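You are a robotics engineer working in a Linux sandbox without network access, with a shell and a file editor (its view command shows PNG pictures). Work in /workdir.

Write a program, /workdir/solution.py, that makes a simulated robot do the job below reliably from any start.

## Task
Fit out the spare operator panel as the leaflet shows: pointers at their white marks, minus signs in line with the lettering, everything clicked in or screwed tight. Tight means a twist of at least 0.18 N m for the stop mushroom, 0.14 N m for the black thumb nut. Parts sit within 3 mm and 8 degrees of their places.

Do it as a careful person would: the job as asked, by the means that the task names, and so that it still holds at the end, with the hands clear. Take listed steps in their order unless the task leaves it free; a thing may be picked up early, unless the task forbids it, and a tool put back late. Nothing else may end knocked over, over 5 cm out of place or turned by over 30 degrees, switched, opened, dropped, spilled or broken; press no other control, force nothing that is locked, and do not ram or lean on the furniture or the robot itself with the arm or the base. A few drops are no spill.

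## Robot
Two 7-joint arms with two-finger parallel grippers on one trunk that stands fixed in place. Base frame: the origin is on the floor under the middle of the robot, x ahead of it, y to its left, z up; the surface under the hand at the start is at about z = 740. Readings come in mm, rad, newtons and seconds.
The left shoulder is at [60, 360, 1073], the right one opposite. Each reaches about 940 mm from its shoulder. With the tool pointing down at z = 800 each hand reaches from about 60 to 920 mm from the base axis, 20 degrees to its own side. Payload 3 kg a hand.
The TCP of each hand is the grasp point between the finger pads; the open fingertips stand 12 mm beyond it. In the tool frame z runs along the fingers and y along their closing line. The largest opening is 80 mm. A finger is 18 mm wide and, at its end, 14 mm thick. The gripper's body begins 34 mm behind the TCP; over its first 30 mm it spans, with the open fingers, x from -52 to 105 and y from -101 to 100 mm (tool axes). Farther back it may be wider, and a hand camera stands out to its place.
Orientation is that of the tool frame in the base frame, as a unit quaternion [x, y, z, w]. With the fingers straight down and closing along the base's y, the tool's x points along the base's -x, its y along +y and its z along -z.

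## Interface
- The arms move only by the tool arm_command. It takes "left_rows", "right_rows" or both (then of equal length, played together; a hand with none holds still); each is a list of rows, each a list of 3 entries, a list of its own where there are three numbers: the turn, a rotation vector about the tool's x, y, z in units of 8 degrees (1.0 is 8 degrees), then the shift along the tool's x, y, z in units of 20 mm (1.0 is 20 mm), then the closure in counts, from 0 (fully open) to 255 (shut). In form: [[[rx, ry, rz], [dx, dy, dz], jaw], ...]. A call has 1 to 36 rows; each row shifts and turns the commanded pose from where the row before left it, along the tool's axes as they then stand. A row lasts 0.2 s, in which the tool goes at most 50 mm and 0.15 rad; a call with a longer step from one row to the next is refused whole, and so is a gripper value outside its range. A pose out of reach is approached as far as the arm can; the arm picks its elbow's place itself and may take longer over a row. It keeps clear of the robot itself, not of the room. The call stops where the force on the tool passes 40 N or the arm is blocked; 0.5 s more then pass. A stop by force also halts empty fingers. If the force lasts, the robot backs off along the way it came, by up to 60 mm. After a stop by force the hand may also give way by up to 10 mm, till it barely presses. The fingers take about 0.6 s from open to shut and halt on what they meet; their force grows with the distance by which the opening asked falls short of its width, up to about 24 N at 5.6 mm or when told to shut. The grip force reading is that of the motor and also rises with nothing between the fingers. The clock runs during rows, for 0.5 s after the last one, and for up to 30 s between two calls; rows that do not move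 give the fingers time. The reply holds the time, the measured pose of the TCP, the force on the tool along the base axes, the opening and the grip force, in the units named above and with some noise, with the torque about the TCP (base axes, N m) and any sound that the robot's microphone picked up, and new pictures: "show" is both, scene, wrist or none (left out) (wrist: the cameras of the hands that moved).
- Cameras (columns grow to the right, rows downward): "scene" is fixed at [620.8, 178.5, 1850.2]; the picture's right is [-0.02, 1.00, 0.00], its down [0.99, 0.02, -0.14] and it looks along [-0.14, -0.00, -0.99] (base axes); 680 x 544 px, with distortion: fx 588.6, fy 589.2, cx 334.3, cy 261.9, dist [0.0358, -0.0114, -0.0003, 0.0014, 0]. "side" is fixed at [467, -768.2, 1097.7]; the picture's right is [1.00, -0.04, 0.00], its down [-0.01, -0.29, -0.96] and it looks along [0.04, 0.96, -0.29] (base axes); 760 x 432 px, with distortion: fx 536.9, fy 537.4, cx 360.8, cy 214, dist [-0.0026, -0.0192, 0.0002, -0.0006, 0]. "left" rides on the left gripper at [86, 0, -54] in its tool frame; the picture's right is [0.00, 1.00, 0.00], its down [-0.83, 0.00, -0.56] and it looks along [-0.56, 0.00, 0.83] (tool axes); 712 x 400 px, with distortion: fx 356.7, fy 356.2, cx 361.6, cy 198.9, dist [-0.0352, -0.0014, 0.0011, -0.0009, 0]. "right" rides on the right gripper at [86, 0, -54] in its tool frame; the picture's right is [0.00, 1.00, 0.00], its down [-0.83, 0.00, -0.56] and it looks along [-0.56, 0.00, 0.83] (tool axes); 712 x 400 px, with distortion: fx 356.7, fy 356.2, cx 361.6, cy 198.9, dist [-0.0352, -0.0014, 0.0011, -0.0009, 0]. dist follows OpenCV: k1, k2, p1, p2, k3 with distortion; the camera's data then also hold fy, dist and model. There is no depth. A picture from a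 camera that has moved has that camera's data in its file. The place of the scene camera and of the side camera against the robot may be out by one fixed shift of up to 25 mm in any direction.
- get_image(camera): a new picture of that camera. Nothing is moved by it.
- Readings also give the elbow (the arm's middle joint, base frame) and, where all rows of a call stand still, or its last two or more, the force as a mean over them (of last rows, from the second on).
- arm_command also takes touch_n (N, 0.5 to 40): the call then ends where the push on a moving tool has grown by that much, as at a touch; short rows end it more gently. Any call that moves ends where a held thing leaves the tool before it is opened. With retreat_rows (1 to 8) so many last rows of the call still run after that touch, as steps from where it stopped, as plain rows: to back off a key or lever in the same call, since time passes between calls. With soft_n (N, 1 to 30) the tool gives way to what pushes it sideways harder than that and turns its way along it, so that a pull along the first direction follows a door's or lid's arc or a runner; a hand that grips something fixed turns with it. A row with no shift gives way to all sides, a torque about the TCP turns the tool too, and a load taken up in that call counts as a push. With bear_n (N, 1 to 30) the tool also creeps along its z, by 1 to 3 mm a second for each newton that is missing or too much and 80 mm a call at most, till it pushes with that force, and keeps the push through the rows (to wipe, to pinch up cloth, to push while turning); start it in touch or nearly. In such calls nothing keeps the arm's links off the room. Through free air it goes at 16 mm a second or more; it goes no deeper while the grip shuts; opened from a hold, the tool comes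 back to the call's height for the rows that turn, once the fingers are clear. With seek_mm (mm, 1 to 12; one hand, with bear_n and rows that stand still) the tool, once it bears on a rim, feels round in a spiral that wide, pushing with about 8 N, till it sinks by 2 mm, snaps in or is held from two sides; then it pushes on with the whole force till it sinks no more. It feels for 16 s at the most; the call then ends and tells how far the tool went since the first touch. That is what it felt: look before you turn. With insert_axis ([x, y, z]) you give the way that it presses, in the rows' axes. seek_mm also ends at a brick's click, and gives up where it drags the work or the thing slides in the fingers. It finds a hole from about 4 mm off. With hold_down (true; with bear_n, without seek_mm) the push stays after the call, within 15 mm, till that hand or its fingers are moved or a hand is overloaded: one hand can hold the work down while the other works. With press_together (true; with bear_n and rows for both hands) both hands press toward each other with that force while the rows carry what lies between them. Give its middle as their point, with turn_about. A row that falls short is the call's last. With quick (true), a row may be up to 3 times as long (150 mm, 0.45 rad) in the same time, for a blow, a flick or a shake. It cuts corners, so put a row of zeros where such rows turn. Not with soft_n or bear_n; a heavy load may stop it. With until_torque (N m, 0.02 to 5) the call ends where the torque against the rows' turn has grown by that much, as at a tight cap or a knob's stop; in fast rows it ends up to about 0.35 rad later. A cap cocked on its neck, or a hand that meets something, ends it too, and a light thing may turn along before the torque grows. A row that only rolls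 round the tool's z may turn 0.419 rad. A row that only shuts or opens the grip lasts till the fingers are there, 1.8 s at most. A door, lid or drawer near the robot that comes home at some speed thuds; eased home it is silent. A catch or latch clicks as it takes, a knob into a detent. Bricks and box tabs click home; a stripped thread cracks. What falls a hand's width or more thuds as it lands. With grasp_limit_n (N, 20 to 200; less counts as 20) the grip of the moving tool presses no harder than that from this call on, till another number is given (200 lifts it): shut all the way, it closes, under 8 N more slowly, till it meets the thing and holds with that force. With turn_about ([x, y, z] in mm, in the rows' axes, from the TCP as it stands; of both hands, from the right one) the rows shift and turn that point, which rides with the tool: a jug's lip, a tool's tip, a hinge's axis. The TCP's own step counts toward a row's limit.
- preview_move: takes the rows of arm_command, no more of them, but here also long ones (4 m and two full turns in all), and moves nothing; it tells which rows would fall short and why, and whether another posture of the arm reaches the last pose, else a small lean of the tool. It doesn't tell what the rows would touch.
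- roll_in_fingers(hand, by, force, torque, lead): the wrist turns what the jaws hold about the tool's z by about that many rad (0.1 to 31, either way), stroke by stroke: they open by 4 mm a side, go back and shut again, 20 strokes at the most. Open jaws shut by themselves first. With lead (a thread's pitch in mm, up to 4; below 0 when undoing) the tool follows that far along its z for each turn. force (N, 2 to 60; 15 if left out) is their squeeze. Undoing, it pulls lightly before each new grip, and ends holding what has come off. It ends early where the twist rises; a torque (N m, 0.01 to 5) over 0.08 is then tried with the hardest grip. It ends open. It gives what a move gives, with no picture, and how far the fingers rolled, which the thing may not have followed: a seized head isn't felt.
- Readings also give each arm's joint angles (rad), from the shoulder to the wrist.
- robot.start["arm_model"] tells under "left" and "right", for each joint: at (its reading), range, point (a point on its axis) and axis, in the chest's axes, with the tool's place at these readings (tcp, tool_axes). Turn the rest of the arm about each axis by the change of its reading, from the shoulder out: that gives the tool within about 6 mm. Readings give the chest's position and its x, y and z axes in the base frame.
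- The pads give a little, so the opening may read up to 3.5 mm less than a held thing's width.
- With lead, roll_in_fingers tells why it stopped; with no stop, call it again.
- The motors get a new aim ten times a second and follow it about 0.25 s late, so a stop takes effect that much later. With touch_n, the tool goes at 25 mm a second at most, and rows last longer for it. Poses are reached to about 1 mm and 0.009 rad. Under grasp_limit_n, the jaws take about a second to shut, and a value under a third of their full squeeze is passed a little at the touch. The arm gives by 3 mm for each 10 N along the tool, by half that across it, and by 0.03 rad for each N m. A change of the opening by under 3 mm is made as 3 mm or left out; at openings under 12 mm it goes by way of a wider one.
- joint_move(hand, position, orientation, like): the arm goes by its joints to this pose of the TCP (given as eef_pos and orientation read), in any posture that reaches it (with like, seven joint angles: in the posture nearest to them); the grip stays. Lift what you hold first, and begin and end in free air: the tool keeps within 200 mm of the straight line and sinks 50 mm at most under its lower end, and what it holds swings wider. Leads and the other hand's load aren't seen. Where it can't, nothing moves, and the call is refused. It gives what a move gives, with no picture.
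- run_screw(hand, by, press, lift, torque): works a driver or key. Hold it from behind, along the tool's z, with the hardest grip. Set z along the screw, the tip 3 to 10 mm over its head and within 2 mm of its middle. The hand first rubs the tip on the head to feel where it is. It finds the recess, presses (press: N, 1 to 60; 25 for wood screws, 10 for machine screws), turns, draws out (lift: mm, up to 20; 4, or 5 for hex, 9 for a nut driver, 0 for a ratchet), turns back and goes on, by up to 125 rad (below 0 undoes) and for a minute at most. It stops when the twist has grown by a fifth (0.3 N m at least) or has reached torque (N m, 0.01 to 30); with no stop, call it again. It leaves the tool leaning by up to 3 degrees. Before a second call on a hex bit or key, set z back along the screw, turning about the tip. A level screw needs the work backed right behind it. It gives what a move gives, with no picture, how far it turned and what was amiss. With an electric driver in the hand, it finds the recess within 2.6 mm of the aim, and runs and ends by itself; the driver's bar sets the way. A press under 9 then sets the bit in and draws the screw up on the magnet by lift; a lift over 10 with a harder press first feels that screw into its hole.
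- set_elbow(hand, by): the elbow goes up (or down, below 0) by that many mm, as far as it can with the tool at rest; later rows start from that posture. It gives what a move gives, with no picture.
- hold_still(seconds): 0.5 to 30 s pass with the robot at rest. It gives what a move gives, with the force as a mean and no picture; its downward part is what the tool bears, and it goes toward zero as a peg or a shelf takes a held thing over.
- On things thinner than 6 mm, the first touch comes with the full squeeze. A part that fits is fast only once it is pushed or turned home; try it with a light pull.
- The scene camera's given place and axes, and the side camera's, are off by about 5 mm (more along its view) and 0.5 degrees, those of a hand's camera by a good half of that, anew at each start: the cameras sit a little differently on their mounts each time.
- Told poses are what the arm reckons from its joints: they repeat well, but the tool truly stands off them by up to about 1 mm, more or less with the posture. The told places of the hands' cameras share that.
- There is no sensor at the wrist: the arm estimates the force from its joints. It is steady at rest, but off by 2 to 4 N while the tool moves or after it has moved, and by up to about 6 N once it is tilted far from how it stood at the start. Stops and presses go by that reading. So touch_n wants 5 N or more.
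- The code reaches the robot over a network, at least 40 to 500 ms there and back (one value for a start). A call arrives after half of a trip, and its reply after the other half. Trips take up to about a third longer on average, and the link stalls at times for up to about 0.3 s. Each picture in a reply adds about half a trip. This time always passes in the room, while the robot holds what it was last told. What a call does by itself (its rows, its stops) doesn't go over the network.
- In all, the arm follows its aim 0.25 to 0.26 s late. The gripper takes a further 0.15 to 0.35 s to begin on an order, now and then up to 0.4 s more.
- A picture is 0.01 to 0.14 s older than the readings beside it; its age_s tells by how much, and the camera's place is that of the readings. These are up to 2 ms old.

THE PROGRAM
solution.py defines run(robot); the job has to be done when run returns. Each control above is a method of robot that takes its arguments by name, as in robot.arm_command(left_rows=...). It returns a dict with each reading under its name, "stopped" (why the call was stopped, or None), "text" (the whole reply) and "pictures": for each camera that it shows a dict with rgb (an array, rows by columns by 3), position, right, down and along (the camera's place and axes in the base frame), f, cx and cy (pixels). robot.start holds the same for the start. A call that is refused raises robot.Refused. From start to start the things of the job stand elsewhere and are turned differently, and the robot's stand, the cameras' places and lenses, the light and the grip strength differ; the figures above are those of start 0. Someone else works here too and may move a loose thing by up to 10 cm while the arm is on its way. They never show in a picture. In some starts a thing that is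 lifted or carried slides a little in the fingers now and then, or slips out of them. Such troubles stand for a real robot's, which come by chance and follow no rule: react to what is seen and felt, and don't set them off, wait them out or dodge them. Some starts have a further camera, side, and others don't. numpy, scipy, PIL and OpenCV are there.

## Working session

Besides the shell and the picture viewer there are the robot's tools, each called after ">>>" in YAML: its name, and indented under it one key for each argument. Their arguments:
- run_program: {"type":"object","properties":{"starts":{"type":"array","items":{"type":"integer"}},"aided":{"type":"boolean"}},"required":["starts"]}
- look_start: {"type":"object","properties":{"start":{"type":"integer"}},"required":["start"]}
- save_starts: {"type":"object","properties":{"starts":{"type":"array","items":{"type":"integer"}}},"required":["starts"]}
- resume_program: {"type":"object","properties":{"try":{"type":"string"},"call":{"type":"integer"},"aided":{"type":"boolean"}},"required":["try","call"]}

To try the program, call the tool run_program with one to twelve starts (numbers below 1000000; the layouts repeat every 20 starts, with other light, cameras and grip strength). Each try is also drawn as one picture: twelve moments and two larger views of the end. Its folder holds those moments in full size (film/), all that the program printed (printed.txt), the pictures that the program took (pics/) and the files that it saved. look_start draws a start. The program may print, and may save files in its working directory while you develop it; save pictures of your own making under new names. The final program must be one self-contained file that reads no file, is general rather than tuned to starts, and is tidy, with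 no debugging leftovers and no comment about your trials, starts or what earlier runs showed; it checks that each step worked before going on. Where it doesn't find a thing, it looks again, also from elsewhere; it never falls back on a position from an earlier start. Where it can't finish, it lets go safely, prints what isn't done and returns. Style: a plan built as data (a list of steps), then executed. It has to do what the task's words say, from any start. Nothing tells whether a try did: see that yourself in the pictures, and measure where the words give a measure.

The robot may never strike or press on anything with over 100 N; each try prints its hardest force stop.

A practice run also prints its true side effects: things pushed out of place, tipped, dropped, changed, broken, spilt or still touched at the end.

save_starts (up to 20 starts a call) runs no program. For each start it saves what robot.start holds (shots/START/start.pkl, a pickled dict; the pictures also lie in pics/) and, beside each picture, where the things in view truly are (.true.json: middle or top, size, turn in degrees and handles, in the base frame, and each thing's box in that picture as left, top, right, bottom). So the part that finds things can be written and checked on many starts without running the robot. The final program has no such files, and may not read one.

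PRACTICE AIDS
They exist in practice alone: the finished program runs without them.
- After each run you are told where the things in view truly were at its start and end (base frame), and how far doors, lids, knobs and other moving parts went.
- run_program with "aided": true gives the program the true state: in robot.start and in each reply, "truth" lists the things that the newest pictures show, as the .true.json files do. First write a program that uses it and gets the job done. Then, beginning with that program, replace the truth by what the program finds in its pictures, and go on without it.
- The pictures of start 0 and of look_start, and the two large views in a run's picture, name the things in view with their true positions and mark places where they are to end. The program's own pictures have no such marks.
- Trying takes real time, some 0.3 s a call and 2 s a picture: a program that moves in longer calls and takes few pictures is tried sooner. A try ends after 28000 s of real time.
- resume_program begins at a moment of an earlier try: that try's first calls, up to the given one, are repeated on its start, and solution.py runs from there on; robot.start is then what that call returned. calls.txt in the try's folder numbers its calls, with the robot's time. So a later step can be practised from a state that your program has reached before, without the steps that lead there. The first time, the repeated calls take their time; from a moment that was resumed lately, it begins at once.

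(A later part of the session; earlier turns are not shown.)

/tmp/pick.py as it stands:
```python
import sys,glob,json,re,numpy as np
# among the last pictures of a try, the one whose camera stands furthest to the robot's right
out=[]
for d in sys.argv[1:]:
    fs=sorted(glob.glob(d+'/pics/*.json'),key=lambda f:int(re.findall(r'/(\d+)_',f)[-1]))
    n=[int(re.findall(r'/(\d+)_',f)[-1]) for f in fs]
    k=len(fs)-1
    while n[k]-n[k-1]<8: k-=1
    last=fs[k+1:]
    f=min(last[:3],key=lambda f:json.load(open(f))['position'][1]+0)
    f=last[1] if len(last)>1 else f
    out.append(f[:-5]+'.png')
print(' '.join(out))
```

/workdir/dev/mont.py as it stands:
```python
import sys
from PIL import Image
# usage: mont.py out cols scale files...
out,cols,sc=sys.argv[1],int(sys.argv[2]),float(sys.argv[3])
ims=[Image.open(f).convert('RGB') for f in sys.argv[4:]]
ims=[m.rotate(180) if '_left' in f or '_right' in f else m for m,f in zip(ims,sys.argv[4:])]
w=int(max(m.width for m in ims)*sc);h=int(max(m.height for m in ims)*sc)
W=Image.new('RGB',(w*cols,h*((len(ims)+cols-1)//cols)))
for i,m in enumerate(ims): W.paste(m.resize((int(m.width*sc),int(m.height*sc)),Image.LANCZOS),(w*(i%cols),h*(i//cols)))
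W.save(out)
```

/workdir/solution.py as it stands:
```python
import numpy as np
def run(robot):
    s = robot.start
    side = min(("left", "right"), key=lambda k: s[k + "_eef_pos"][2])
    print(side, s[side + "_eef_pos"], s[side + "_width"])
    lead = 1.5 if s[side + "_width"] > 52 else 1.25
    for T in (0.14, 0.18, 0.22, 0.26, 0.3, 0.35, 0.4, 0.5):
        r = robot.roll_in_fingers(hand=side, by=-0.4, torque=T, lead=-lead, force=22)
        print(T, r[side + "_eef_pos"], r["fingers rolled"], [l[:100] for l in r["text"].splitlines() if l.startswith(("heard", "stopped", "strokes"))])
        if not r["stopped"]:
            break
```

>>> resume_program:
  try: "050_start332"
  call: 734

```text
start 332: the program ran to its end; ended at 1452 s after 4 calls; force stops 0; side effects: none; picture: runs/053_start332/film.png
truly, at the start (base frame, mm): stop collar middle [592.0, 288.0, 745.0], turned 31.0 degrees; scale ring middle [715.0, -293.0, 744.0], turned -108.0 degrees; hand feed wheel middle [654.0, -456.0, 748.0], turned -67.0 degrees; green lamp lens middle [694.0, 57.0, 751.0], turned -175.0 degrees; orange lamp lens middle [651.0, 127.0, 751.0], turned -70.0 degrees; red lamp lens middle [440.0, 100.0, 751.0], turned 157.0 degrees; green push button middle [526.0, 162.0, 753.0], turned -56.0 degrees; red push button middle [769.0, 323.0, 753.0], turned -62.0 degrees; white push button middle [719.0, 111.0, 753.0], turned -166.0 degrees; blue push button middle [748.0, 267.0, 753.0], turned -153.0 degrees; pointer knob middle [729.0, -42.0, 749.0], turned -100.0 degrees; pointer knob middle [631.0, 209.0, 749.0], turned 13.0 degrees; pointer knob middle [390.0, -122.0, 749.0], turned -56.0 degrees; white plus keycap middle [690.0, -223.0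, 750.0], turned 178.0 degrees; yellow minus keycap middle [785.0, -362.0, 750.0], turned 177.0 degrees; yellow minus keycap middle [573.0, -354.0, 750.0], turned -2.0 degrees
truly, at the end (base frame, mm): stop collar middle [622.0, 26.0, 791.0], turned 45.0 degrees; scale ring middle [525.0, -212.0, 790.0], turned -108.0 degrees; hand feed wheel middle [525.0, -211.0, 804.0], turned -67.0 degrees; green lamp lens middle [633.0, -38.0, 790.0], turned 99.0 degrees; orange lamp lens middle [633.0, -78.0, 790.0], turned 114.0 degrees; red lamp lens middle [633.0, -118.0, 790.0], turned -65.0 degrees; green push button middle [520.0, 35.0, 788.0], turned -55.0 degrees; red push button middle [520.0, -13.0, 788.0], turned -32.0 degrees; white push button middle [520.0, -61.0, 788.0], turned -166.0 degrees; blue push button middle [520.0, -109.0, 788.0], turned -138.0 degrees; pointer knob middle [579.0, -34.0, 798.0], turned -90.0 degrees; pointer knob middle [579.0, -138.0, 798.0], turned -89.0 degrees; pointer knob middle [579.0, -86.0, 798.0], turned -91.0 degrees; white plus keycap middle [647.0, -212.0, 788.0], turned 180.0 degrees; yellow minus keycap middle [587.0, -212.0, 788.0], turned -90.0 degrees; yellow minus keycap middle [617.0, -182.0, 788.0], turned 89.0 degrees
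right [525.1, -212.2, 828.8] 38.9
0.14 [525.2, -212.1, 828.7] -0.035 ['strokes: 2', 'stopped: the twist at the wrist rose to the torque asked for']
0.18 [525.3, -212.1, 828.7] -0.017 ['strokes: 2', 'stopped: the twist at the wrist rose to the torque asked for']
0.22 [525.3, -212.1, 828.7] -0.017 ['strokes: 2', 'stopped: the twist at the wrist rose to the torque asked for']
0.26 [525.2, -212.0, 828.7] -0.401 ['strokes: 1']
```

```bash
cd /workdir; cp dev/final_b.py solution.py; diff solution.py runs/051_start320/solution.py && echo same; ls runs | grep -E "start3[4-9][0-9]"
```

```text
same
```

>>> run_program:
  starts: [352,353,354,355,356,357,358,359,341,346]

```text
start 352: the program ran to its end; ended at 1496 s after 816 calls; force stops 0; side effects: none; picture: runs/054_start352/film.png
truly, at the start (base frame, mm): stop collar middle [592.0, 288.0, 745.0], turned 31.0 degrees; scale ring middle [715.0, -293.0, 744.0], turned -108.0 degrees; hand feed wheel middle [654.0, -456.0, 748.0], turned -67.0 degrees; green lamp lens middle [694.0, 57.0, 751.0], turned -175.0 degrees; orange lamp lens middle [651.0, 127.0, 751.0], turned -70.0 degrees; red lamp lens middle [440.0, 100.0, 751.0], turned 157.0 degrees; green push button middle [526.0, 162.0, 753.0], turned -56.0 degrees; red push button middle [769.0, 323.0, 753.0], turned -62.0 degrees; white push button middle [719.0, 111.0, 753.0], turned -166.0 degrees; blue push button middle [748.0, 267.0, 753.0], turned -153.0 degrees; pointer knob middle [729.0, -42.0, 749.0], turned -100.0 degrees; pointer knob middle [631.0, 209.0, 749.0], turned 13.0 degrees; pointer knob middle [390.0, -122.0, 749.0], turned -56.0 degrees; white plus keycap middle [690.0, -223.0, 750.0], turned 178.0 degrees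; yellow minus keycap middle [785.0, -362.0, 750.0], turned 177.0 degrees; yellow minus keycap middle [573.0, -354.0, 750.0], turned -2.0 degrees
truly, at the end (base frame, mm): stop collar middle [622.0, 26.0, 791.0], turned 46.0 degrees; scale ring middle [525.0, -212.0, 790.0], turned -108.0 degrees; hand feed wheel middle [524.0, -211.0, 804.0], turned -67.0 degrees; green lamp lens middle [633.0, -38.0, 790.0], turned 93.0 degrees; orange lamp lens middle [633.0, -78.0, 790.0], turned 105.0 degrees; red lamp lens middle [633.0, -118.0, 790.0], turned -52.0 degrees; green push button middle [520.0, 35.0, 788.0], turned -56.0 degrees; red push button middle [520.0, -13.0, 788.0], turned -32.0 degrees; white push button middle [520.0, -61.0, 788.0], turned 134.0 degrees; blue push button middle [520.0, -109.0, 788.0], turned -169.0 degrees; pointer knob middle [579.0, -34.0, 798.0], turned -88.0 degrees; pointer knob middle [579.0, -138.0, 798.0], turned -89.0 degrees; pointer knob middle [579.0, -86.0, 798.0], turned -90.0 degrees; white plus keycap middle [647.0, -212.0, 788.0], turned -180.0 degrees; yellow minus keycap middle [587.0, -212.0, 788.0], turned -90.0 degrees; yellow minus keycap middle [617.0, -182.0, 788.0], turned 90.0 degrees
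Trying again: the blue button isn't where it was.
The panel is fitted out.

start 353: the program ran to its end; ended at 1421 s after 763 calls; force stops 0; side effects: none; picture: runs/054_start353/film.png
truly, at the start (base frame, mm): stop collar middle [758.0, 10.0, 745.0], turned -118.0 degrees; scale ring middle [738.0, -346.0, 744.0], turned 108.0 degrees; hand feed wheel middle [458.0, -140.0, 748.0], turned 143.0 degrees; green lamp lens middle [785.0, 430.0, 751.0], turned 30.0 degrees; orange lamp lens middle [444.0, 88.0, 751.0], turned 108.0 degrees; red lamp lens middle [509.0, 245.0, 751.0], turned -14.0 degrees; green push button middle [334.0, 123.0, 753.0], turned -123.0 degrees; red push button middle [714.0, 336.0, 753.0], turned -93.0 degrees; white push button middle [766.0, 194.0, 753.0], turned -32.0 degrees; blue push button middle [453.0, -32.0, 753.0], turned 75.0 degrees; pointer knob middle [483.0, 339.0, 749.0], turned -80.0 degrees; pointer knob middle [612.0, 311.0, 749.0], turned 12.0 degrees; pointer knob middle [547.0, -271.0, 749.0], turned 31.0 degrees; white plus keycap middle [495.0, -389.0, 750.0], turned 167.0 degrees; yellow minus keycap middle [363.0, -185.0, 750.0], turned -139.0 degrees; yellow minus keycap middle [595.0, -435.0, 750.0], turned 154.0 degrees
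truly, at the end (base frame, mm): stop collar middle [674.0, 126.0, 791.0], turned -73.0 degrees; scale ring middle [575.0, -112.0, 790.0], turned 108.0 degrees; hand feed wheel middle [575.0, -113.0, 804.0], turned 128.0 degrees; green lamp lens middle [683.0, 62.0, 790.0], turned 105.0 degrees; orange lamp lens middle [683.0, 22.0, 790.0], turned 108.0 degrees; red lamp lens middle [683.0, -18.0, 790.0], turned 85.0 degrees; green push button middle [570.0, 135.0, 788.0], turned -77.0 degrees; red push button middle [570.0, 87.0, 788.0], turned -33.0 degrees; white push button middle [570.0, 39.0, 788.0], turned -2.0 degrees; blue push button middle [570.0, -9.0, 788.0], turned 74.0 degrees; pointer knob middle [629.0, -38.0, 798.0], turned -93.0 degrees; pointer knob middle [629.0, 66.0, 798.0], turned -89.0 degrees; pointer knob middle [629.0, 14.0, 798.0], turned -88.0 degrees; white plus keycap middle [667.0, -142.0, 788.0], turned -180.0 degrees; yellow minus keycap middle [667.0, -82.0, 788.0], turned -90.0 degrees; yellow minus keycap middle [637.0, -112.0, 788.0], turned 91.0 degrees
The panel is fitted out.

start 354: the program ran to its end; ended at 1525 s after 819 calls; force stops 0; side effects: none; picture: runs/054_start354/film.png
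truly, at the start (base frame, mm): stop collar middle [687.0, 286.0, 745.0], turned -75.0 degrees; scale ring middle [660.0, -245.0, 744.0], turned -8.0 degrees; hand feed wheel middle [505.0, -332.0, 748.0], turned 178.0 degrees; green lamp lens middle [529.0, 490.0, 751.0], turned -139.0 degrees; orange lamp lens middle [803.0, 406.0, 751.0], turned 156.0 degrees; red lamp lens middle [650.0, 358.0, 751.0], turned 49.0 degrees; green push button middle [711.0, 206.0, 753.0], turned -131.0 degrees; red push button middle [439.0, 133.0, 753.0], turned -121.0 degrees; white push button middle [590.0, 313.0, 753.0], turned -167.0 degrees; blue push button middle [733.0, 75.0, 753.0], turned -113.0 degrees; pointer knob middle [562.0, 412.0, 749.0], turned 128.0 degrees; pointer knob middle [486.0, 394.0, 749.0], turned -58.0 degrees; pointer knob middle [404.0, -46.0, 749.0], turned 119.0 degrees; white plus keycap middle [390.0, 2.0, 750.0], turned 153.0 degrees; yellow minus keycap middle [702.0, -128.0, 750.0], turned -122.0 degrees; yellow minus keycap middle [640.0, -159.0, 750.0], turned -25.0 degrees
truly, at the end (base frame, mm): stop collar middle [622.0, 175.0, 791.0], turned -60.0 degrees; scale ring middle [525.0, -62.0, 790.0], turned -8.0 degrees; hand feed wheel middle [525.0, -61.0, 804.0], turned 178.0 degrees; green lamp lens middle [633.0, 112.0, 790.0], turned 126.0 degrees; orange lamp lens middle [633.0, 72.0, 790.0], turned 129.0 degrees; red lamp lens middle [633.0, 32.0, 790.0], turned 121.0 degrees; green push button middle [520.0, 185.0, 788.0], turned -131.0 degrees; red push button middle [520.0, 137.0, 788.0], turned -166.0 degrees; white push button middle [520.0, 89.0, 788.0], turned -167.0 degrees; blue push button middle [520.0, 41.0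, 788.0], turned -83.0 degrees; pointer knob middle [579.0, 64.0, 798.0], turned -90.0 degrees; pointer knob middle [579.0, 12.0, 798.0], turned -89.0 degrees; pointer knob middle [579.0, 116.0, 798.0], turned -90.0 degrees; white plus keycap middle [617.0, -92.0, 788.0], turned 0.0 degrees; yellow minus keycap middle [617.0, -32.0, 788.0], turned -90.0 degrees; yellow minus keycap middle [587.0, -62.0, 788.0], turned -90.0 degrees
Trying again: the plus keycap isn't where it was.
The panel is fitted out.

start 355: the program ran to its end; ended at 1920 s after 890 calls; force stops 0; side effects: none; picture: runs/054_start355/film.png
truly, at the start (base frame, mm): stop collar middle [787.0, 360.0, 745.0], turned 81.0 degrees; scale ring middle [863.0, -231.0, 744.0], turned 173.0 degrees; hand feed wheel middle [894.0, -93.0, 748.0], turned 100.0 degrees; green lamp lens middle [854.0, 482.0, 751.0], turned -66.0 degrees; orange lamp lens middle [542.0, -9.0, 751.0], turned 76.0 degrees; red lamp lens middle [906.0, 155.0, 751.0], turned -2.0 degrees; green push button middle [613.0, 473.0, 753.0], turned -60.0 degrees; red push button middle [929.0, 375.0, 753.0], turned -117.0 degrees; white push button middle [619.0, 122.0, 753.0], turned 113.0 degrees; blue push button middle [620.0, 268.0, 753.0], turned -102.0 degrees; pointer knob middle [680.0, 289.0, 749.0], turned 165.0 degrees; pointer knob middle [544.0, 277.0, 749.0], turned 152.0 degrees; pointer knob middle [456.0, -248.0, 749.0], turned -130.0 degrees; white plus keycap middle [791.0, -174.0, 750.0], turned -40.0 degrees; yellow minus keycap middle [619.0, -267.0, 750.0], turned 144.0 degrees; yellow minus keycap middle [552.0, 35.0, 750.0], turned 128.0 degrees
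truly, at the end (base frame, mm): stop collar middle [773.0, 176.0, 791.0], turned 96.0 degrees; scale ring middle [675.0, -62.0, 790.0], turned 158.0 degrees; hand feed wheel middle [675.0, -62.0, 804.0], turned 39.0 degrees; green lamp lens middle [783.0, 112.0, 790.0], turned 92.0 degrees; orange lamp lens middle [783.0, 72.0, 790.0], turned 102.0 degrees; red lamp lens middle [783.0, 32.0, 790.0], turned 105.0 degrees; green push button middle [670.0, 185.0, 788.0], turned -60.0 degrees; red push button middle [670.0, 137.0, 788.0], turned -72.0 degrees; white push button middle [670.0, 89.0, 788.0], turned 53.0 degrees; blue push button middle [670.0, 41.0, 788.0], turned -116.0 degrees; pointer knob middle [729.0, 116.0, 798.0], turned -91.0 degrees; pointer knob middle [729.0, 64.0, 798.0], turned -89.0 degrees; pointer knob middle [729.0, 12.0, 798.0], turned -90.0 degrees; white plus keycap middle [797.0, -62.0, 788.0], turned -91.0 degrees; yellow minus keycap middle [737.0, -62.0, 788.0], turned 90.0 degrees; yellow minus keycap middle [767.0, -32.0, 788.0], turned 90.0 degrees
Trying again: the white button isn't where it was.
Trying again: the plus keycap isn't where it was.
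The panel is fitted out.

start 356: the program ran to its end; ended at 1753 s after 812 calls; force stops 0; side effects: none; picture: runs/054_start356/film.png
truly, at the start (base frame, mm): stop collar middle [504.0, 426.0, 745.0], turned 63.0 degrees; scale ring middle [795.0, -456.0, 744.0], turned -147.0 degrees; hand feed wheel middle [454.0, -389.0, 748.0], turned -101.0 degrees; green lamp lens middle [404.0, 227.0, 751.0], turned 0.0 degrees; orange lamp lens middle [694.0, 18.0, 751.0], turned 59.0 degrees; red lamp lens middle [284.0, 252.0, 751.0], turned -57.0 degrees; green push button middle [522.0, 344.0, 753.0], turned 97.0 degrees; red push button middle [667.0, 181.0, 753.0], turned 125.0 degrees; white push button middle [720.0, 117.0, 753.0], turned 24.0 degrees; blue push button middle [512.0, 230.0, 753.0], turned -76.0 degrees; pointer knob middle [593.0, 215.0, 749.0], turned -25.0 degrees; pointer knob middle [389.0, 63.0, 749.0], turned -82.0 degrees; pointer knob middle [634.0, -360.0, 749.0], turned 89.0 degrees; white plus keycap middle [720.0, -189.0, 750.0], turned 79.0 degrees; yellow minus keycap middle [674.0, -249.0, 750.0], turned -5.0 degrees; yellow minus keycap middle [399.0, -228.0, 750.0], turned -172.0 degrees
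truly, at the end (base frame, mm): stop collar middle [622.0, 75.0, 791.0], turned 78.0 degrees; scale ring middle [525.0, -162.0, 790.0], turned -147.0 degrees; hand feed wheel middle [525.0, -162.0, 804.0], turned -85.0 degrees; green lamp lens middle [633.0, 12.0, 790.0], turned 94.0 degrees; orange lamp lens middle [633.0, -28.0, 790.0], turned 133.0 degrees; red lamp lens middle [633.0, -68.0, 790.0], turned 122.0 degrees; green push button middle [520.0, 85.0, 788.0], turned 97.0 degrees; red push button middle [520.0, 37.0, 788.0], turned 126.0 degrees; white push button middle [520.0, -11.0, 788.0], turned -6.0 degrees; blue push button middle [520.0, -59.0, 788.0], turned -91.0 degrees; pointer knob middle [579.0, 16.0, 798.0], turned -90.0 degrees; pointer knob middle [579.0, -36.0, 798.0], turned -90.0 degrees; pointer knob middle [579.0, -88.0, 798.0], turned -91.0 degrees; white plus keycap middle [647.0, -162.0, 788.0], turned 90.0 degrees; yellow minus keycap middle [617.0, -132.0, 788.0], turned 89.0 degrees; yellow minus keycap middle [587.0, -162.0, 788.0], turned -90.0 degrees
Trying again: the plus keycap couldn't be made out.
The panel is fitted out.

start 357: the program ran to its end; ended at 1586 s after 841 calls; force stops 0; side effects: none; picture: runs/054_start357/film.png
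truly, at the start (base frame, mm): stop collar middle [766.0, -24.0, 745.0], turned 123.0 degrees; scale ring middle [804.0, -376.0, 744.0], turned -112.0 degrees; hand feed wheel middle [701.0, -274.0, 748.0], turned -32.0 degrees; green lamp lens middle [522.0, 138.0, 751.0], turned -105.0 degrees; orange lamp lens middle [850.0, 224.0, 751.0], turned -178.0 degrees; red lamp lens middle [492.0, 237.0, 751.0], turned -151.0 degrees; green push button middle [442.0, 197.0, 753.0], turned 97.0 degrees; red push button middle [512.0, -67.0, 753.0], turned -86.0 degrees; white push button middle [771.0, 75.0, 753.0], turned -99.0 degrees; blue push button middle [488.0, 19.0, 753.0], turned -135.0 degrees; pointer knob middle [618.0, 420.0, 749.0], turned -128.0 degrees; pointer knob middle [468.0, 114.0, 749.0], turned 120.0 degrees; pointer knob middle [637.0, -368.0, 749.0], turned -9.0 degrees; white plus keycap middle [789.0, -98.0, 750.0], turned -61.0 degrees; yellow minus keycap middle [512.0, -205.0, 750.0], turned 153.0 degrees; yellow minus keycap middle [761.0, -155.0, 750.0], turned -163.0 degrees
truly, at the end (base frame, mm): stop collar middle [674.0, 75.0, 791.0], turned 48.0 degrees; scale ring middle [575.0, -162.0, 790.0], turned -113.0 degrees; hand feed wheel middle [575.0, -162.0, 804.0], turned -2.0 degrees; green lamp lens middle [683.0, 12.0, 790.0], turned 130.0 degrees; orange lamp lens middle [683.0, -28.0, 790.0], turned 94.0 degrees; red lamp lens middle [683.0, -68.0, 790.0], turned 99.0 degrees; green push button middle [570.0, 85.0, 788.0], turned 97.0 degrees; red push button middle [570.0, 37.0, 788.0], turned -26.0 degrees; white push button middle [570.0, -11.0, 788.0], turned -85.0 degrees; blue push button middle [570.0, -59.0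, 788.0], turned -180.0 degrees; pointer knob middle [629.0, -88.0, 798.0], turned -91.0 degrees; pointer knob middle [629.0, 16.0, 798.0], turned -90.0 degrees; pointer knob middle [629.0, -36.0, 798.0], turned -91.0 degrees; white plus keycap middle [697.0, -162.0, 788.0], turned -91.0 degrees; yellow minus keycap middle [637.0, -162.0, 788.0], turned 90.0 degrees; yellow minus keycap middle [667.0, -132.0, 788.0], turned -91.0 degrees
The panel is fitted out.

start 358: the program ran to its end; ended at 1747 s after 943 calls; force stops 0; side effects: none; picture: runs/054_start358/film.png
truly, at the start (base frame, mm): stop collar middle [675.0, 507.0, 745.0], turned -71.0 degrees; scale ring middle [639.0, -215.0, 744.0], turned 64.0 degrees; hand feed wheel middle [415.0, -222.0, 748.0], turned -38.0 degrees; green lamp lens middle [700.0, 431.0, 751.0], turned 36.0 degrees; orange lamp lens middle [793.0, 321.0, 751.0], turned -162.0 degrees; red lamp lens middle [789.0, 29.0, 751.0], turned -127.0 degrees; green push button middle [515.0, 187.0, 753.0], turned 155.0 degrees; red push button middle [523.0, 440.0, 753.0], turned -15.0 degrees; white push button middle [733.0, 351.0, 753.0], turned -132.0 degrees; blue push button middle [780.0, 244.0, 753.0], turned -143.0 degrees; pointer knob middle [482.0, 319.0, 749.0], turned 72.0 degrees; pointer knob middle [651.0, 272.0, 749.0], turned -149.0 degrees; pointer knob middle [501.0, -179.0, 749.0], turned 134.0 degrees; white plus keycap middle [436.0, -39.0, 750.0], turned -120.0 degrees; yellow minus keycap middle [717.0, -257.0, 750.0], turned -147.0 degrees; yellow minus keycap middle [448.0, 98.0, 750.0], turned 36.0 degrees
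truly, at the end (base frame, mm): stop collar middle [673.0, 175.0, 791.0], turned -56.0 degrees; scale ring middle [575.0, -62.0, 790.0], turned 19.0 degrees; hand feed wheel middle [575.0, -61.0, 804.0], turned -24.0 degrees; green lamp lens middle [683.0, 112.0, 790.0], turned 104.0 degrees; orange lamp lens middle [683.0, 72.0, 790.0], turned 131.0 degrees; red lamp lens middle [683.0, 32.0, 790.0], turned 132.0 degrees; green push button middle [570.0, 185.0, 788.0], turned 155.0 degrees; red push button middle [570.0, 137.0, 788.0], turned -74.0 degrees; white push button middle [570.0, 89.0, 788.0], turned -133.0 degrees; blue push button middle [570.0, 41.0, 788.0], turned -157.0 degrees; pointer knob middle [629.0, 64.0, 798.0], turned -90.0 degrees; pointer knob middle [629.0, 116.0, 798.0], turned -89.0 degrees; pointer knob middle [629.0, 12.0, 798.0], turned -90.0 degrees; white plus keycap middle [667.0, -92.0, 788.0], turned -90.0 degrees; yellow minus keycap middle [667.0, -32.0, 788.0], turned -89.0 degrees; yellow minus keycap middle [637.0, -62.0, 788.0], turned -90.0 degrees
Trying again: the knob isn't where it was.
Trying again: the part slipped out of the fingers.
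The panel is fitted out.

start 359: the program ran to its end; ended at 1503 s after 792 calls; force stops 0; side effects: none; picture: runs/054_start359/film.png
truly, at the start (base frame, mm): stop collar middle [721.0, 196.0, 745.0], turned 126.0 degrees; scale ring middle [773.0, -224.0, 744.0], turned 179.0 degrees; hand feed wheel middle [679.0, -260.0, 748.0], turned -38.0 degrees; green lamp lens middle [714.0, 320.0, 751.0], turned -80.0 degrees; orange lamp lens middle [440.0, 101.0, 751.0], turned -37.0 degrees; red lamp lens middle [740.0, 396.0, 751.0], turned 97.0 degrees; green push button middle [604.0, 219.0, 753.0], turned -9.0 degrees; red push button middle [791.0, 48.0, 753.0], turned -11.0 degrees; white push button middle [413.0, 296.0, 753.0], turned 47.0 degrees; blue push button middle [522.0, 317.0, 753.0], turned -128.0 degrees; pointer knob middle [503.0, 202.0, 749.0], turned -143.0 degrees; pointer knob middle [614.0, 323.0, 749.0], turned -121.0 degrees; pointer knob middle [430.0, -158.0, 749.0], turned -52.0 degrees; white plus keycap middle [747.0, -62.0, 750.0], turned 43.0 degrees; yellow minus keycap middle [767.0, -159.0, 750.0], turned 71.0 degrees; yellow minus keycap middle [444.0, 18.0, 750.0], turned 129.0 degrees
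truly, at the end (base frame, mm): stop collar middle [673.0, 127.0, 791.0], turned 126.0 degrees; scale ring middle [575.0, -112.0, 790.0], turned 179.0 degrees; hand feed wheel middle [575.0, -111.0, 804.0], turned -38.0 degrees; green lamp lens middle [683.0, 62.0, 790.0], turned 158.0 degrees; orange lamp lens middle [683.0, 22.0, 790.0], turned -67.0 degrees; red lamp lens middle [683.0, -18.0, 790.0], turned 83.0 degrees; green push button middle [570.0, 135.0, 788.0], turned -23.0 degrees; red push button middle [570.0, 87.0, 788.0], turned -56.0 degrees; white push button middle [570.0, 39.0, 788.0], turned 47.0 degrees; blue push button middle [570.0, -9.0, 788.0], turned -143.0 degrees; pointer knob middle [629.0, 66.0, 798.0], turned -91.0 degrees; pointer knob middle [629.0, -38.0, 798.0], turned -90.0 degrees; pointer knob middle [629.0, 14.0, 798.0], turned -91.0 degrees; white plus keycap middle [697.0, -112.0, 788.0], turned 90.0 degrees; yellow minus keycap middle [667.0, -82.0, 788.0], turned 90.0 degrees; yellow minus keycap middle [637.0, -112.0, 788.0], turned 91.0 degrees
The panel is fitted out.

start 341: the program ran to its end; ended at 1693 s after 791 calls; force stops 0; side effects: none; picture: runs/054_start341/film.png
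truly, at the start (base frame, mm): stop collar middle [677.0, 309.0, 745.0], turned -150.0 degrees; scale ring middle [779.0, -223.0, 744.0], turned 7.0 degrees; hand feed wheel middle [793.0, 4.0, 748.0], turned -61.0 degrees; green lamp lens middle [792.0, 271.0, 751.0], turned -115.0 degrees; orange lamp lens middle [462.0, 397.0, 751.0], turned 118.0 degrees; red lamp lens middle [477.0, 6.0, 751.0], turned 156.0 degrees; green push button middle [441.0, 278.0, 753.0], turned 97.0 degrees; red push button middle [785.0, 341.0, 753.0], turned 108.0 degrees; white push button middle [780.0, 160.0, 753.0], turned 164.0 degrees; blue push button middle [615.0, 231.0, 753.0], turned -61.0 degrees; pointer knob middle [609.0, 432.0, 749.0], turned -123.0 degrees; pointer knob middle [499.0, 128.0, 749.0], turned 144.0 degrees; pointer knob middle [593.0, -209.0, 749.0], turned 151.0 degrees; white plus keycap middle [650.0, -343.0, 750.0], turned -20.0 degrees; yellow minus keycap middle [682.0, -431.0, 750.0], turned -161.0 degrees; yellow minus keycap middle [765.0, -302.0, 750.0], turned -62.0 degrees
truly, at the end (base frame, mm): stop collar middle [673.0, 125.0, 791.0], turned -135.0 degrees; scale ring middle [575.0, -111.0, 790.0], turned 22.0 degrees; hand feed wheel middle [575.0, -111.0, 804.0], turned -91.0 degrees; green lamp lens middle [683.0, 62.0, 790.0], turned 163.0 degrees; orange lamp lens middle [683.0, 22.0, 790.0], turned 136.0 degrees; red lamp lens middle [683.0, -18.0, 790.0], turned -47.0 degrees; green push button middle [570.0, 135.0, 788.0], turned 97.0 degrees; red push button middle [570.0, 87.0, 788.0], turned 138.0 degrees; white push button middle [570.0, 39.0, 788.0], turned -180.0 degrees; blue push button middle [570.0, -9.0,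 788.0], turned -62.0 degrees; pointer knob middle [629.0, -38.0, 798.0], turned -90.0 degrees; pointer knob middle [629.0, 66.0, 798.0], turned -91.0 degrees; pointer knob middle [629.0, 14.0, 798.0], turned -91.0 degrees; white plus keycap middle [697.0, -112.0, 788.0], turned 0.0 degrees; yellow minus keycap middle [637.0, -112.0, 788.0], turned -90.0 degrees; yellow minus keycap middle [667.0, -82.0, 788.0], turned -90.0 degrees
The panel is fitted out.

start 346: the program ran to its end; ended at 1598 s after 824 calls; force stops 0; side effects: none; picture: runs/054_start346/film.png
truly, at the start (base frame, mm): stop collar middle [804.0, 263.0, 745.0], turned 170.0 degrees; scale ring middle [816.0, -425.0, 744.0], turned 29.0 degrees; hand feed wheel middle [495.0, -322.0, 748.0], turned 65.0 degrees; green lamp lens middle [770.0, -12.0, 751.0], turned 45.0 degrees; orange lamp lens middle [757.0, 146.0, 751.0], turned 165.0 degrees; red lamp lens middle [772.0, 83.0, 751.0], turned 14.0 degrees; green push button middle [396.0, 39.0, 753.0], turned 118.0 degrees; red push button middle [750.0, 327.0, 753.0], turned 6.0 degrees; white push button middle [548.0, 384.0, 753.0], turned -117.0 degrees; blue push button middle [721.0, 246.0, 753.0], turned 30.0 degrees; pointer knob middle [533.0, 214.0, 749.0], turned -102.0 degrees; pointer knob middle [689.0, 313.0, 749.0], turned 27.0 degrees; pointer knob middle [464.0, -207.0, 749.0], turned -118.0 degrees; white plus keycap middle [569.0, -329.0, 750.0], turned 46.0 degrees; yellow minus keycap middle [712.0, -320.0, 750.0], turned 63.0 degrees; yellow minus keycap middle [516.0, -494.0, 750.0], turned 66.0 degrees
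truly, at the end (base frame, mm): stop collar middle [673.0, 75.0, 791.0], turned -175.0 degrees; scale ring middle [575.0, -162.0, 790.0], turned 29.0 degrees; hand feed wheel middle [575.0, -161.0, 804.0], turned 65.0 degrees; green lamp lens middle [683.0, 12.0, 790.0], turned -42.0 degrees; orange lamp lens middle [683.0, -28.0, 790.0], turned 86.0 degrees; red lamp lens middle [683.0, -68.0, 790.0], turned 110.0 degrees; green push button middle [570.0, 85.0, 788.0], turned 118.0 degrees; red push button middle [570.0, 37.0, 788.0], turned 5.0 degrees; white push button middle [570.0, -11.0, 788.0], turned -117.0 degrees; blue push button middle [570.0, -59.0, 788.0], turned 30.0 degrees; pointer knob middle [629.0, -36.0, 798.0], turned -90.0 degrees; pointer knob middle [629.0, -88.0, 798.0], turned -92.0 degrees; pointer knob middle [629.0, 16.0, 798.0], turned -88.0 degrees; white plus keycap middle [667.0, -192.0, 788.0], turned 90.0 degrees; yellow minus keycap middle [667.0, -132.0, 788.0], turned 90.0 degrees; yellow minus keycap middle [637.0, -162.0, 788.0], turned 89.0 degrees
The panel is fitted out.
```

```bash
cd /workdir; diff solution.py dev/final_b.py && echo same; fs=$(python3 /tmp/pick.py runs/054_start3??); python3 dev/mont.py /tmp/e54.png 3 0.8 $fs; for r in runs/05[014]_start3??; do echo "$r: $(grep -v 'fitted out' $r/printed.txt | sed 's/Trying again: //' | tr '\n' ' ')"; done
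```

```text
same
runs/050_start330: 
runs/050_start331: the minus keycap isn't where it was. 
runs/050_start332: 
runs/050_start333: the part slipped out of the fingers. the part slipped out of the fingers. 
runs/050_start334: 
runs/050_start335: the green button isn't where it was. 
runs/050_start336: the red button isn't where it was. 
runs/050_start337: the knob isn't where it was. 
runs/050_start338: the scale ring isn't where it was. 
runs/050_start339: 
runs/051_start320: 
runs/051_start321: the hand didn't get down to its place. the knob is turned the wrong way. the part slipped out of the fingers. the part slipped out of the fingers. 
runs/051_start322: 
runs/051_start323: the stop mushroom isn't where it was. 
runs/051_start324: 
runs/051_start325: the hand wheel isn't where it was. 
runs/051_start326: the part slipped out of the fingers. 
runs/051_start327: the part slipped out of the fingers. 
runs/051_start328: the green button isn't where it was. 
runs/051_start329: 
runs/054_start341: 
runs/054_start346: 
runs/054_start352: the blue button isn't where it was. 
runs/054_start353: 
runs/054_start354: the plus keycap isn't where it was. 
runs/054_start355: the white button isn't where it was. the plus keycap isn't where it was. 
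runs/054_start356: the plus keycap couldn't be made out. 
runs/054_start357: 
runs/054_start358: the knob isn't where it was. the part slipped out of the fingers. 
runs/054_start359: 
```

View /tmp/e54.png

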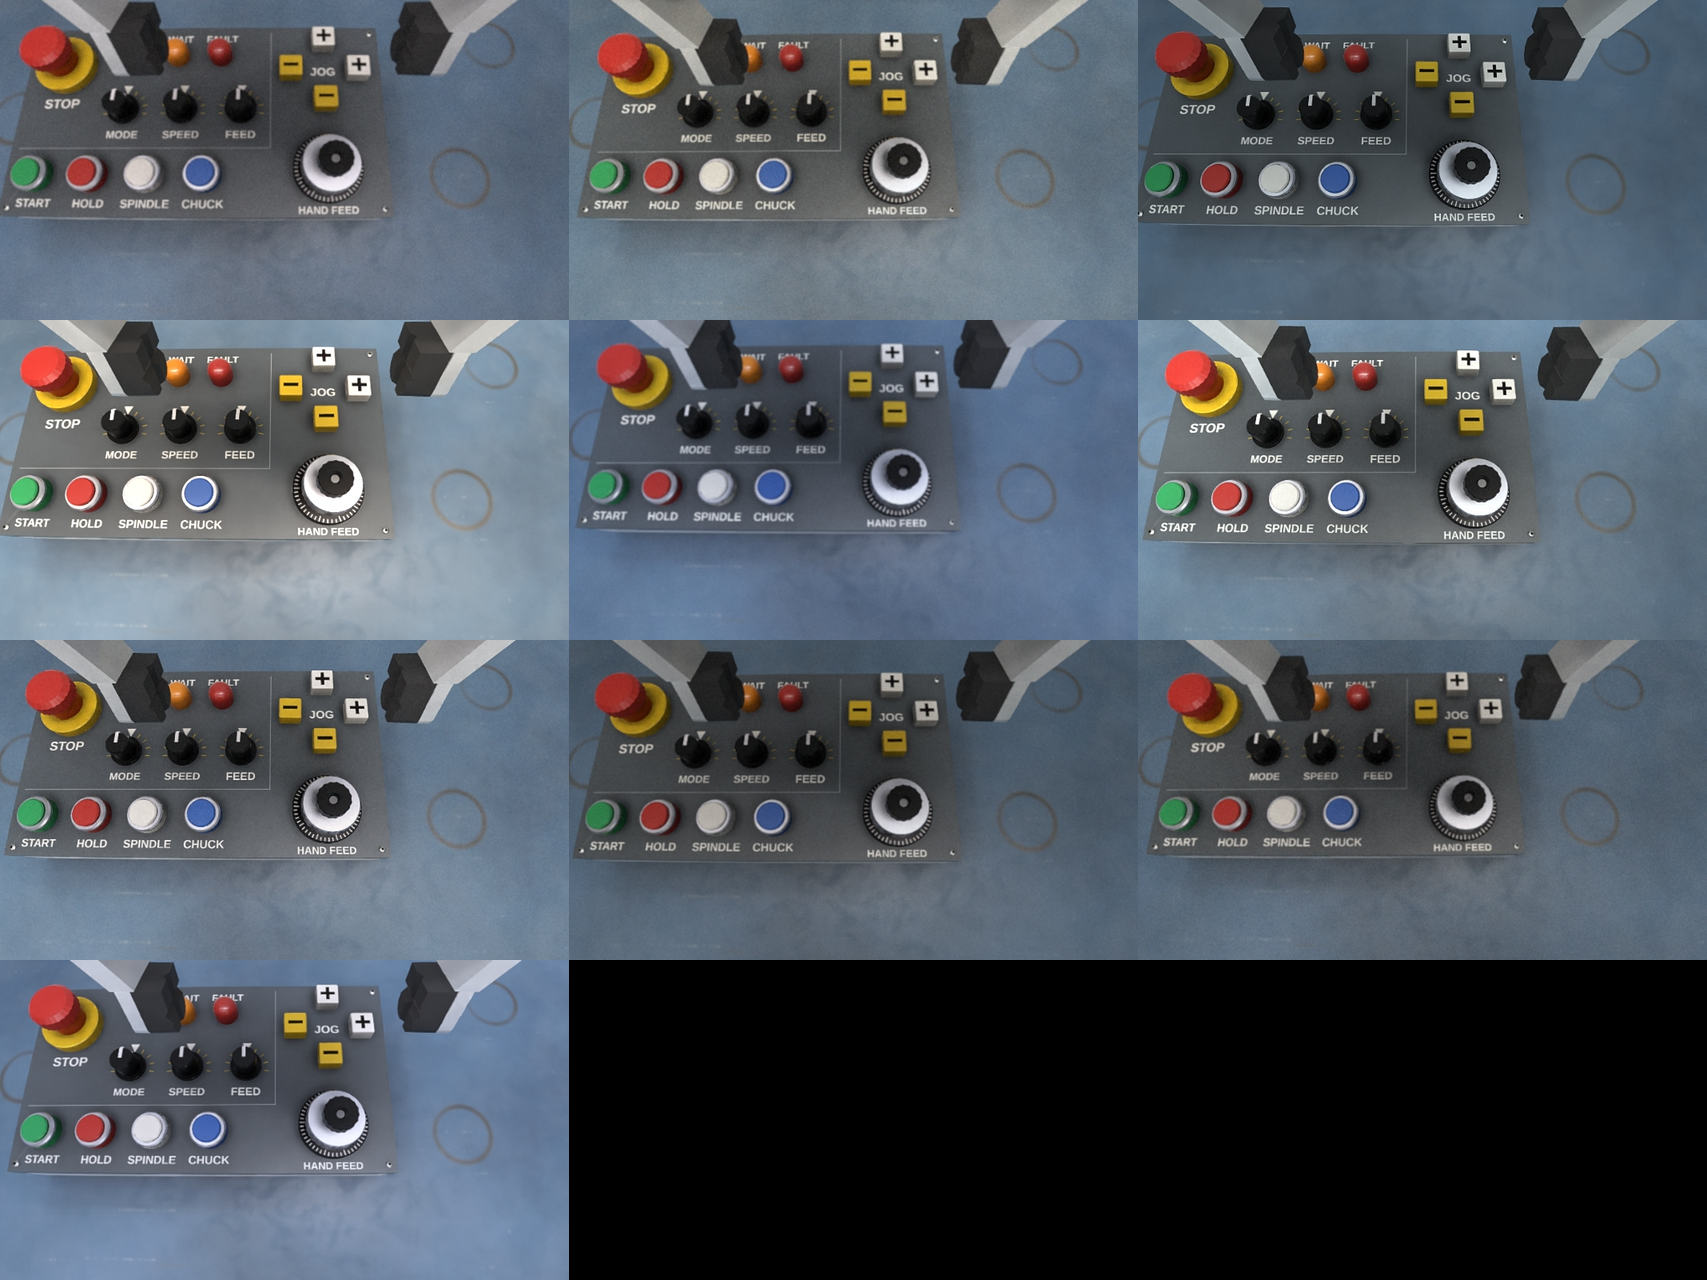

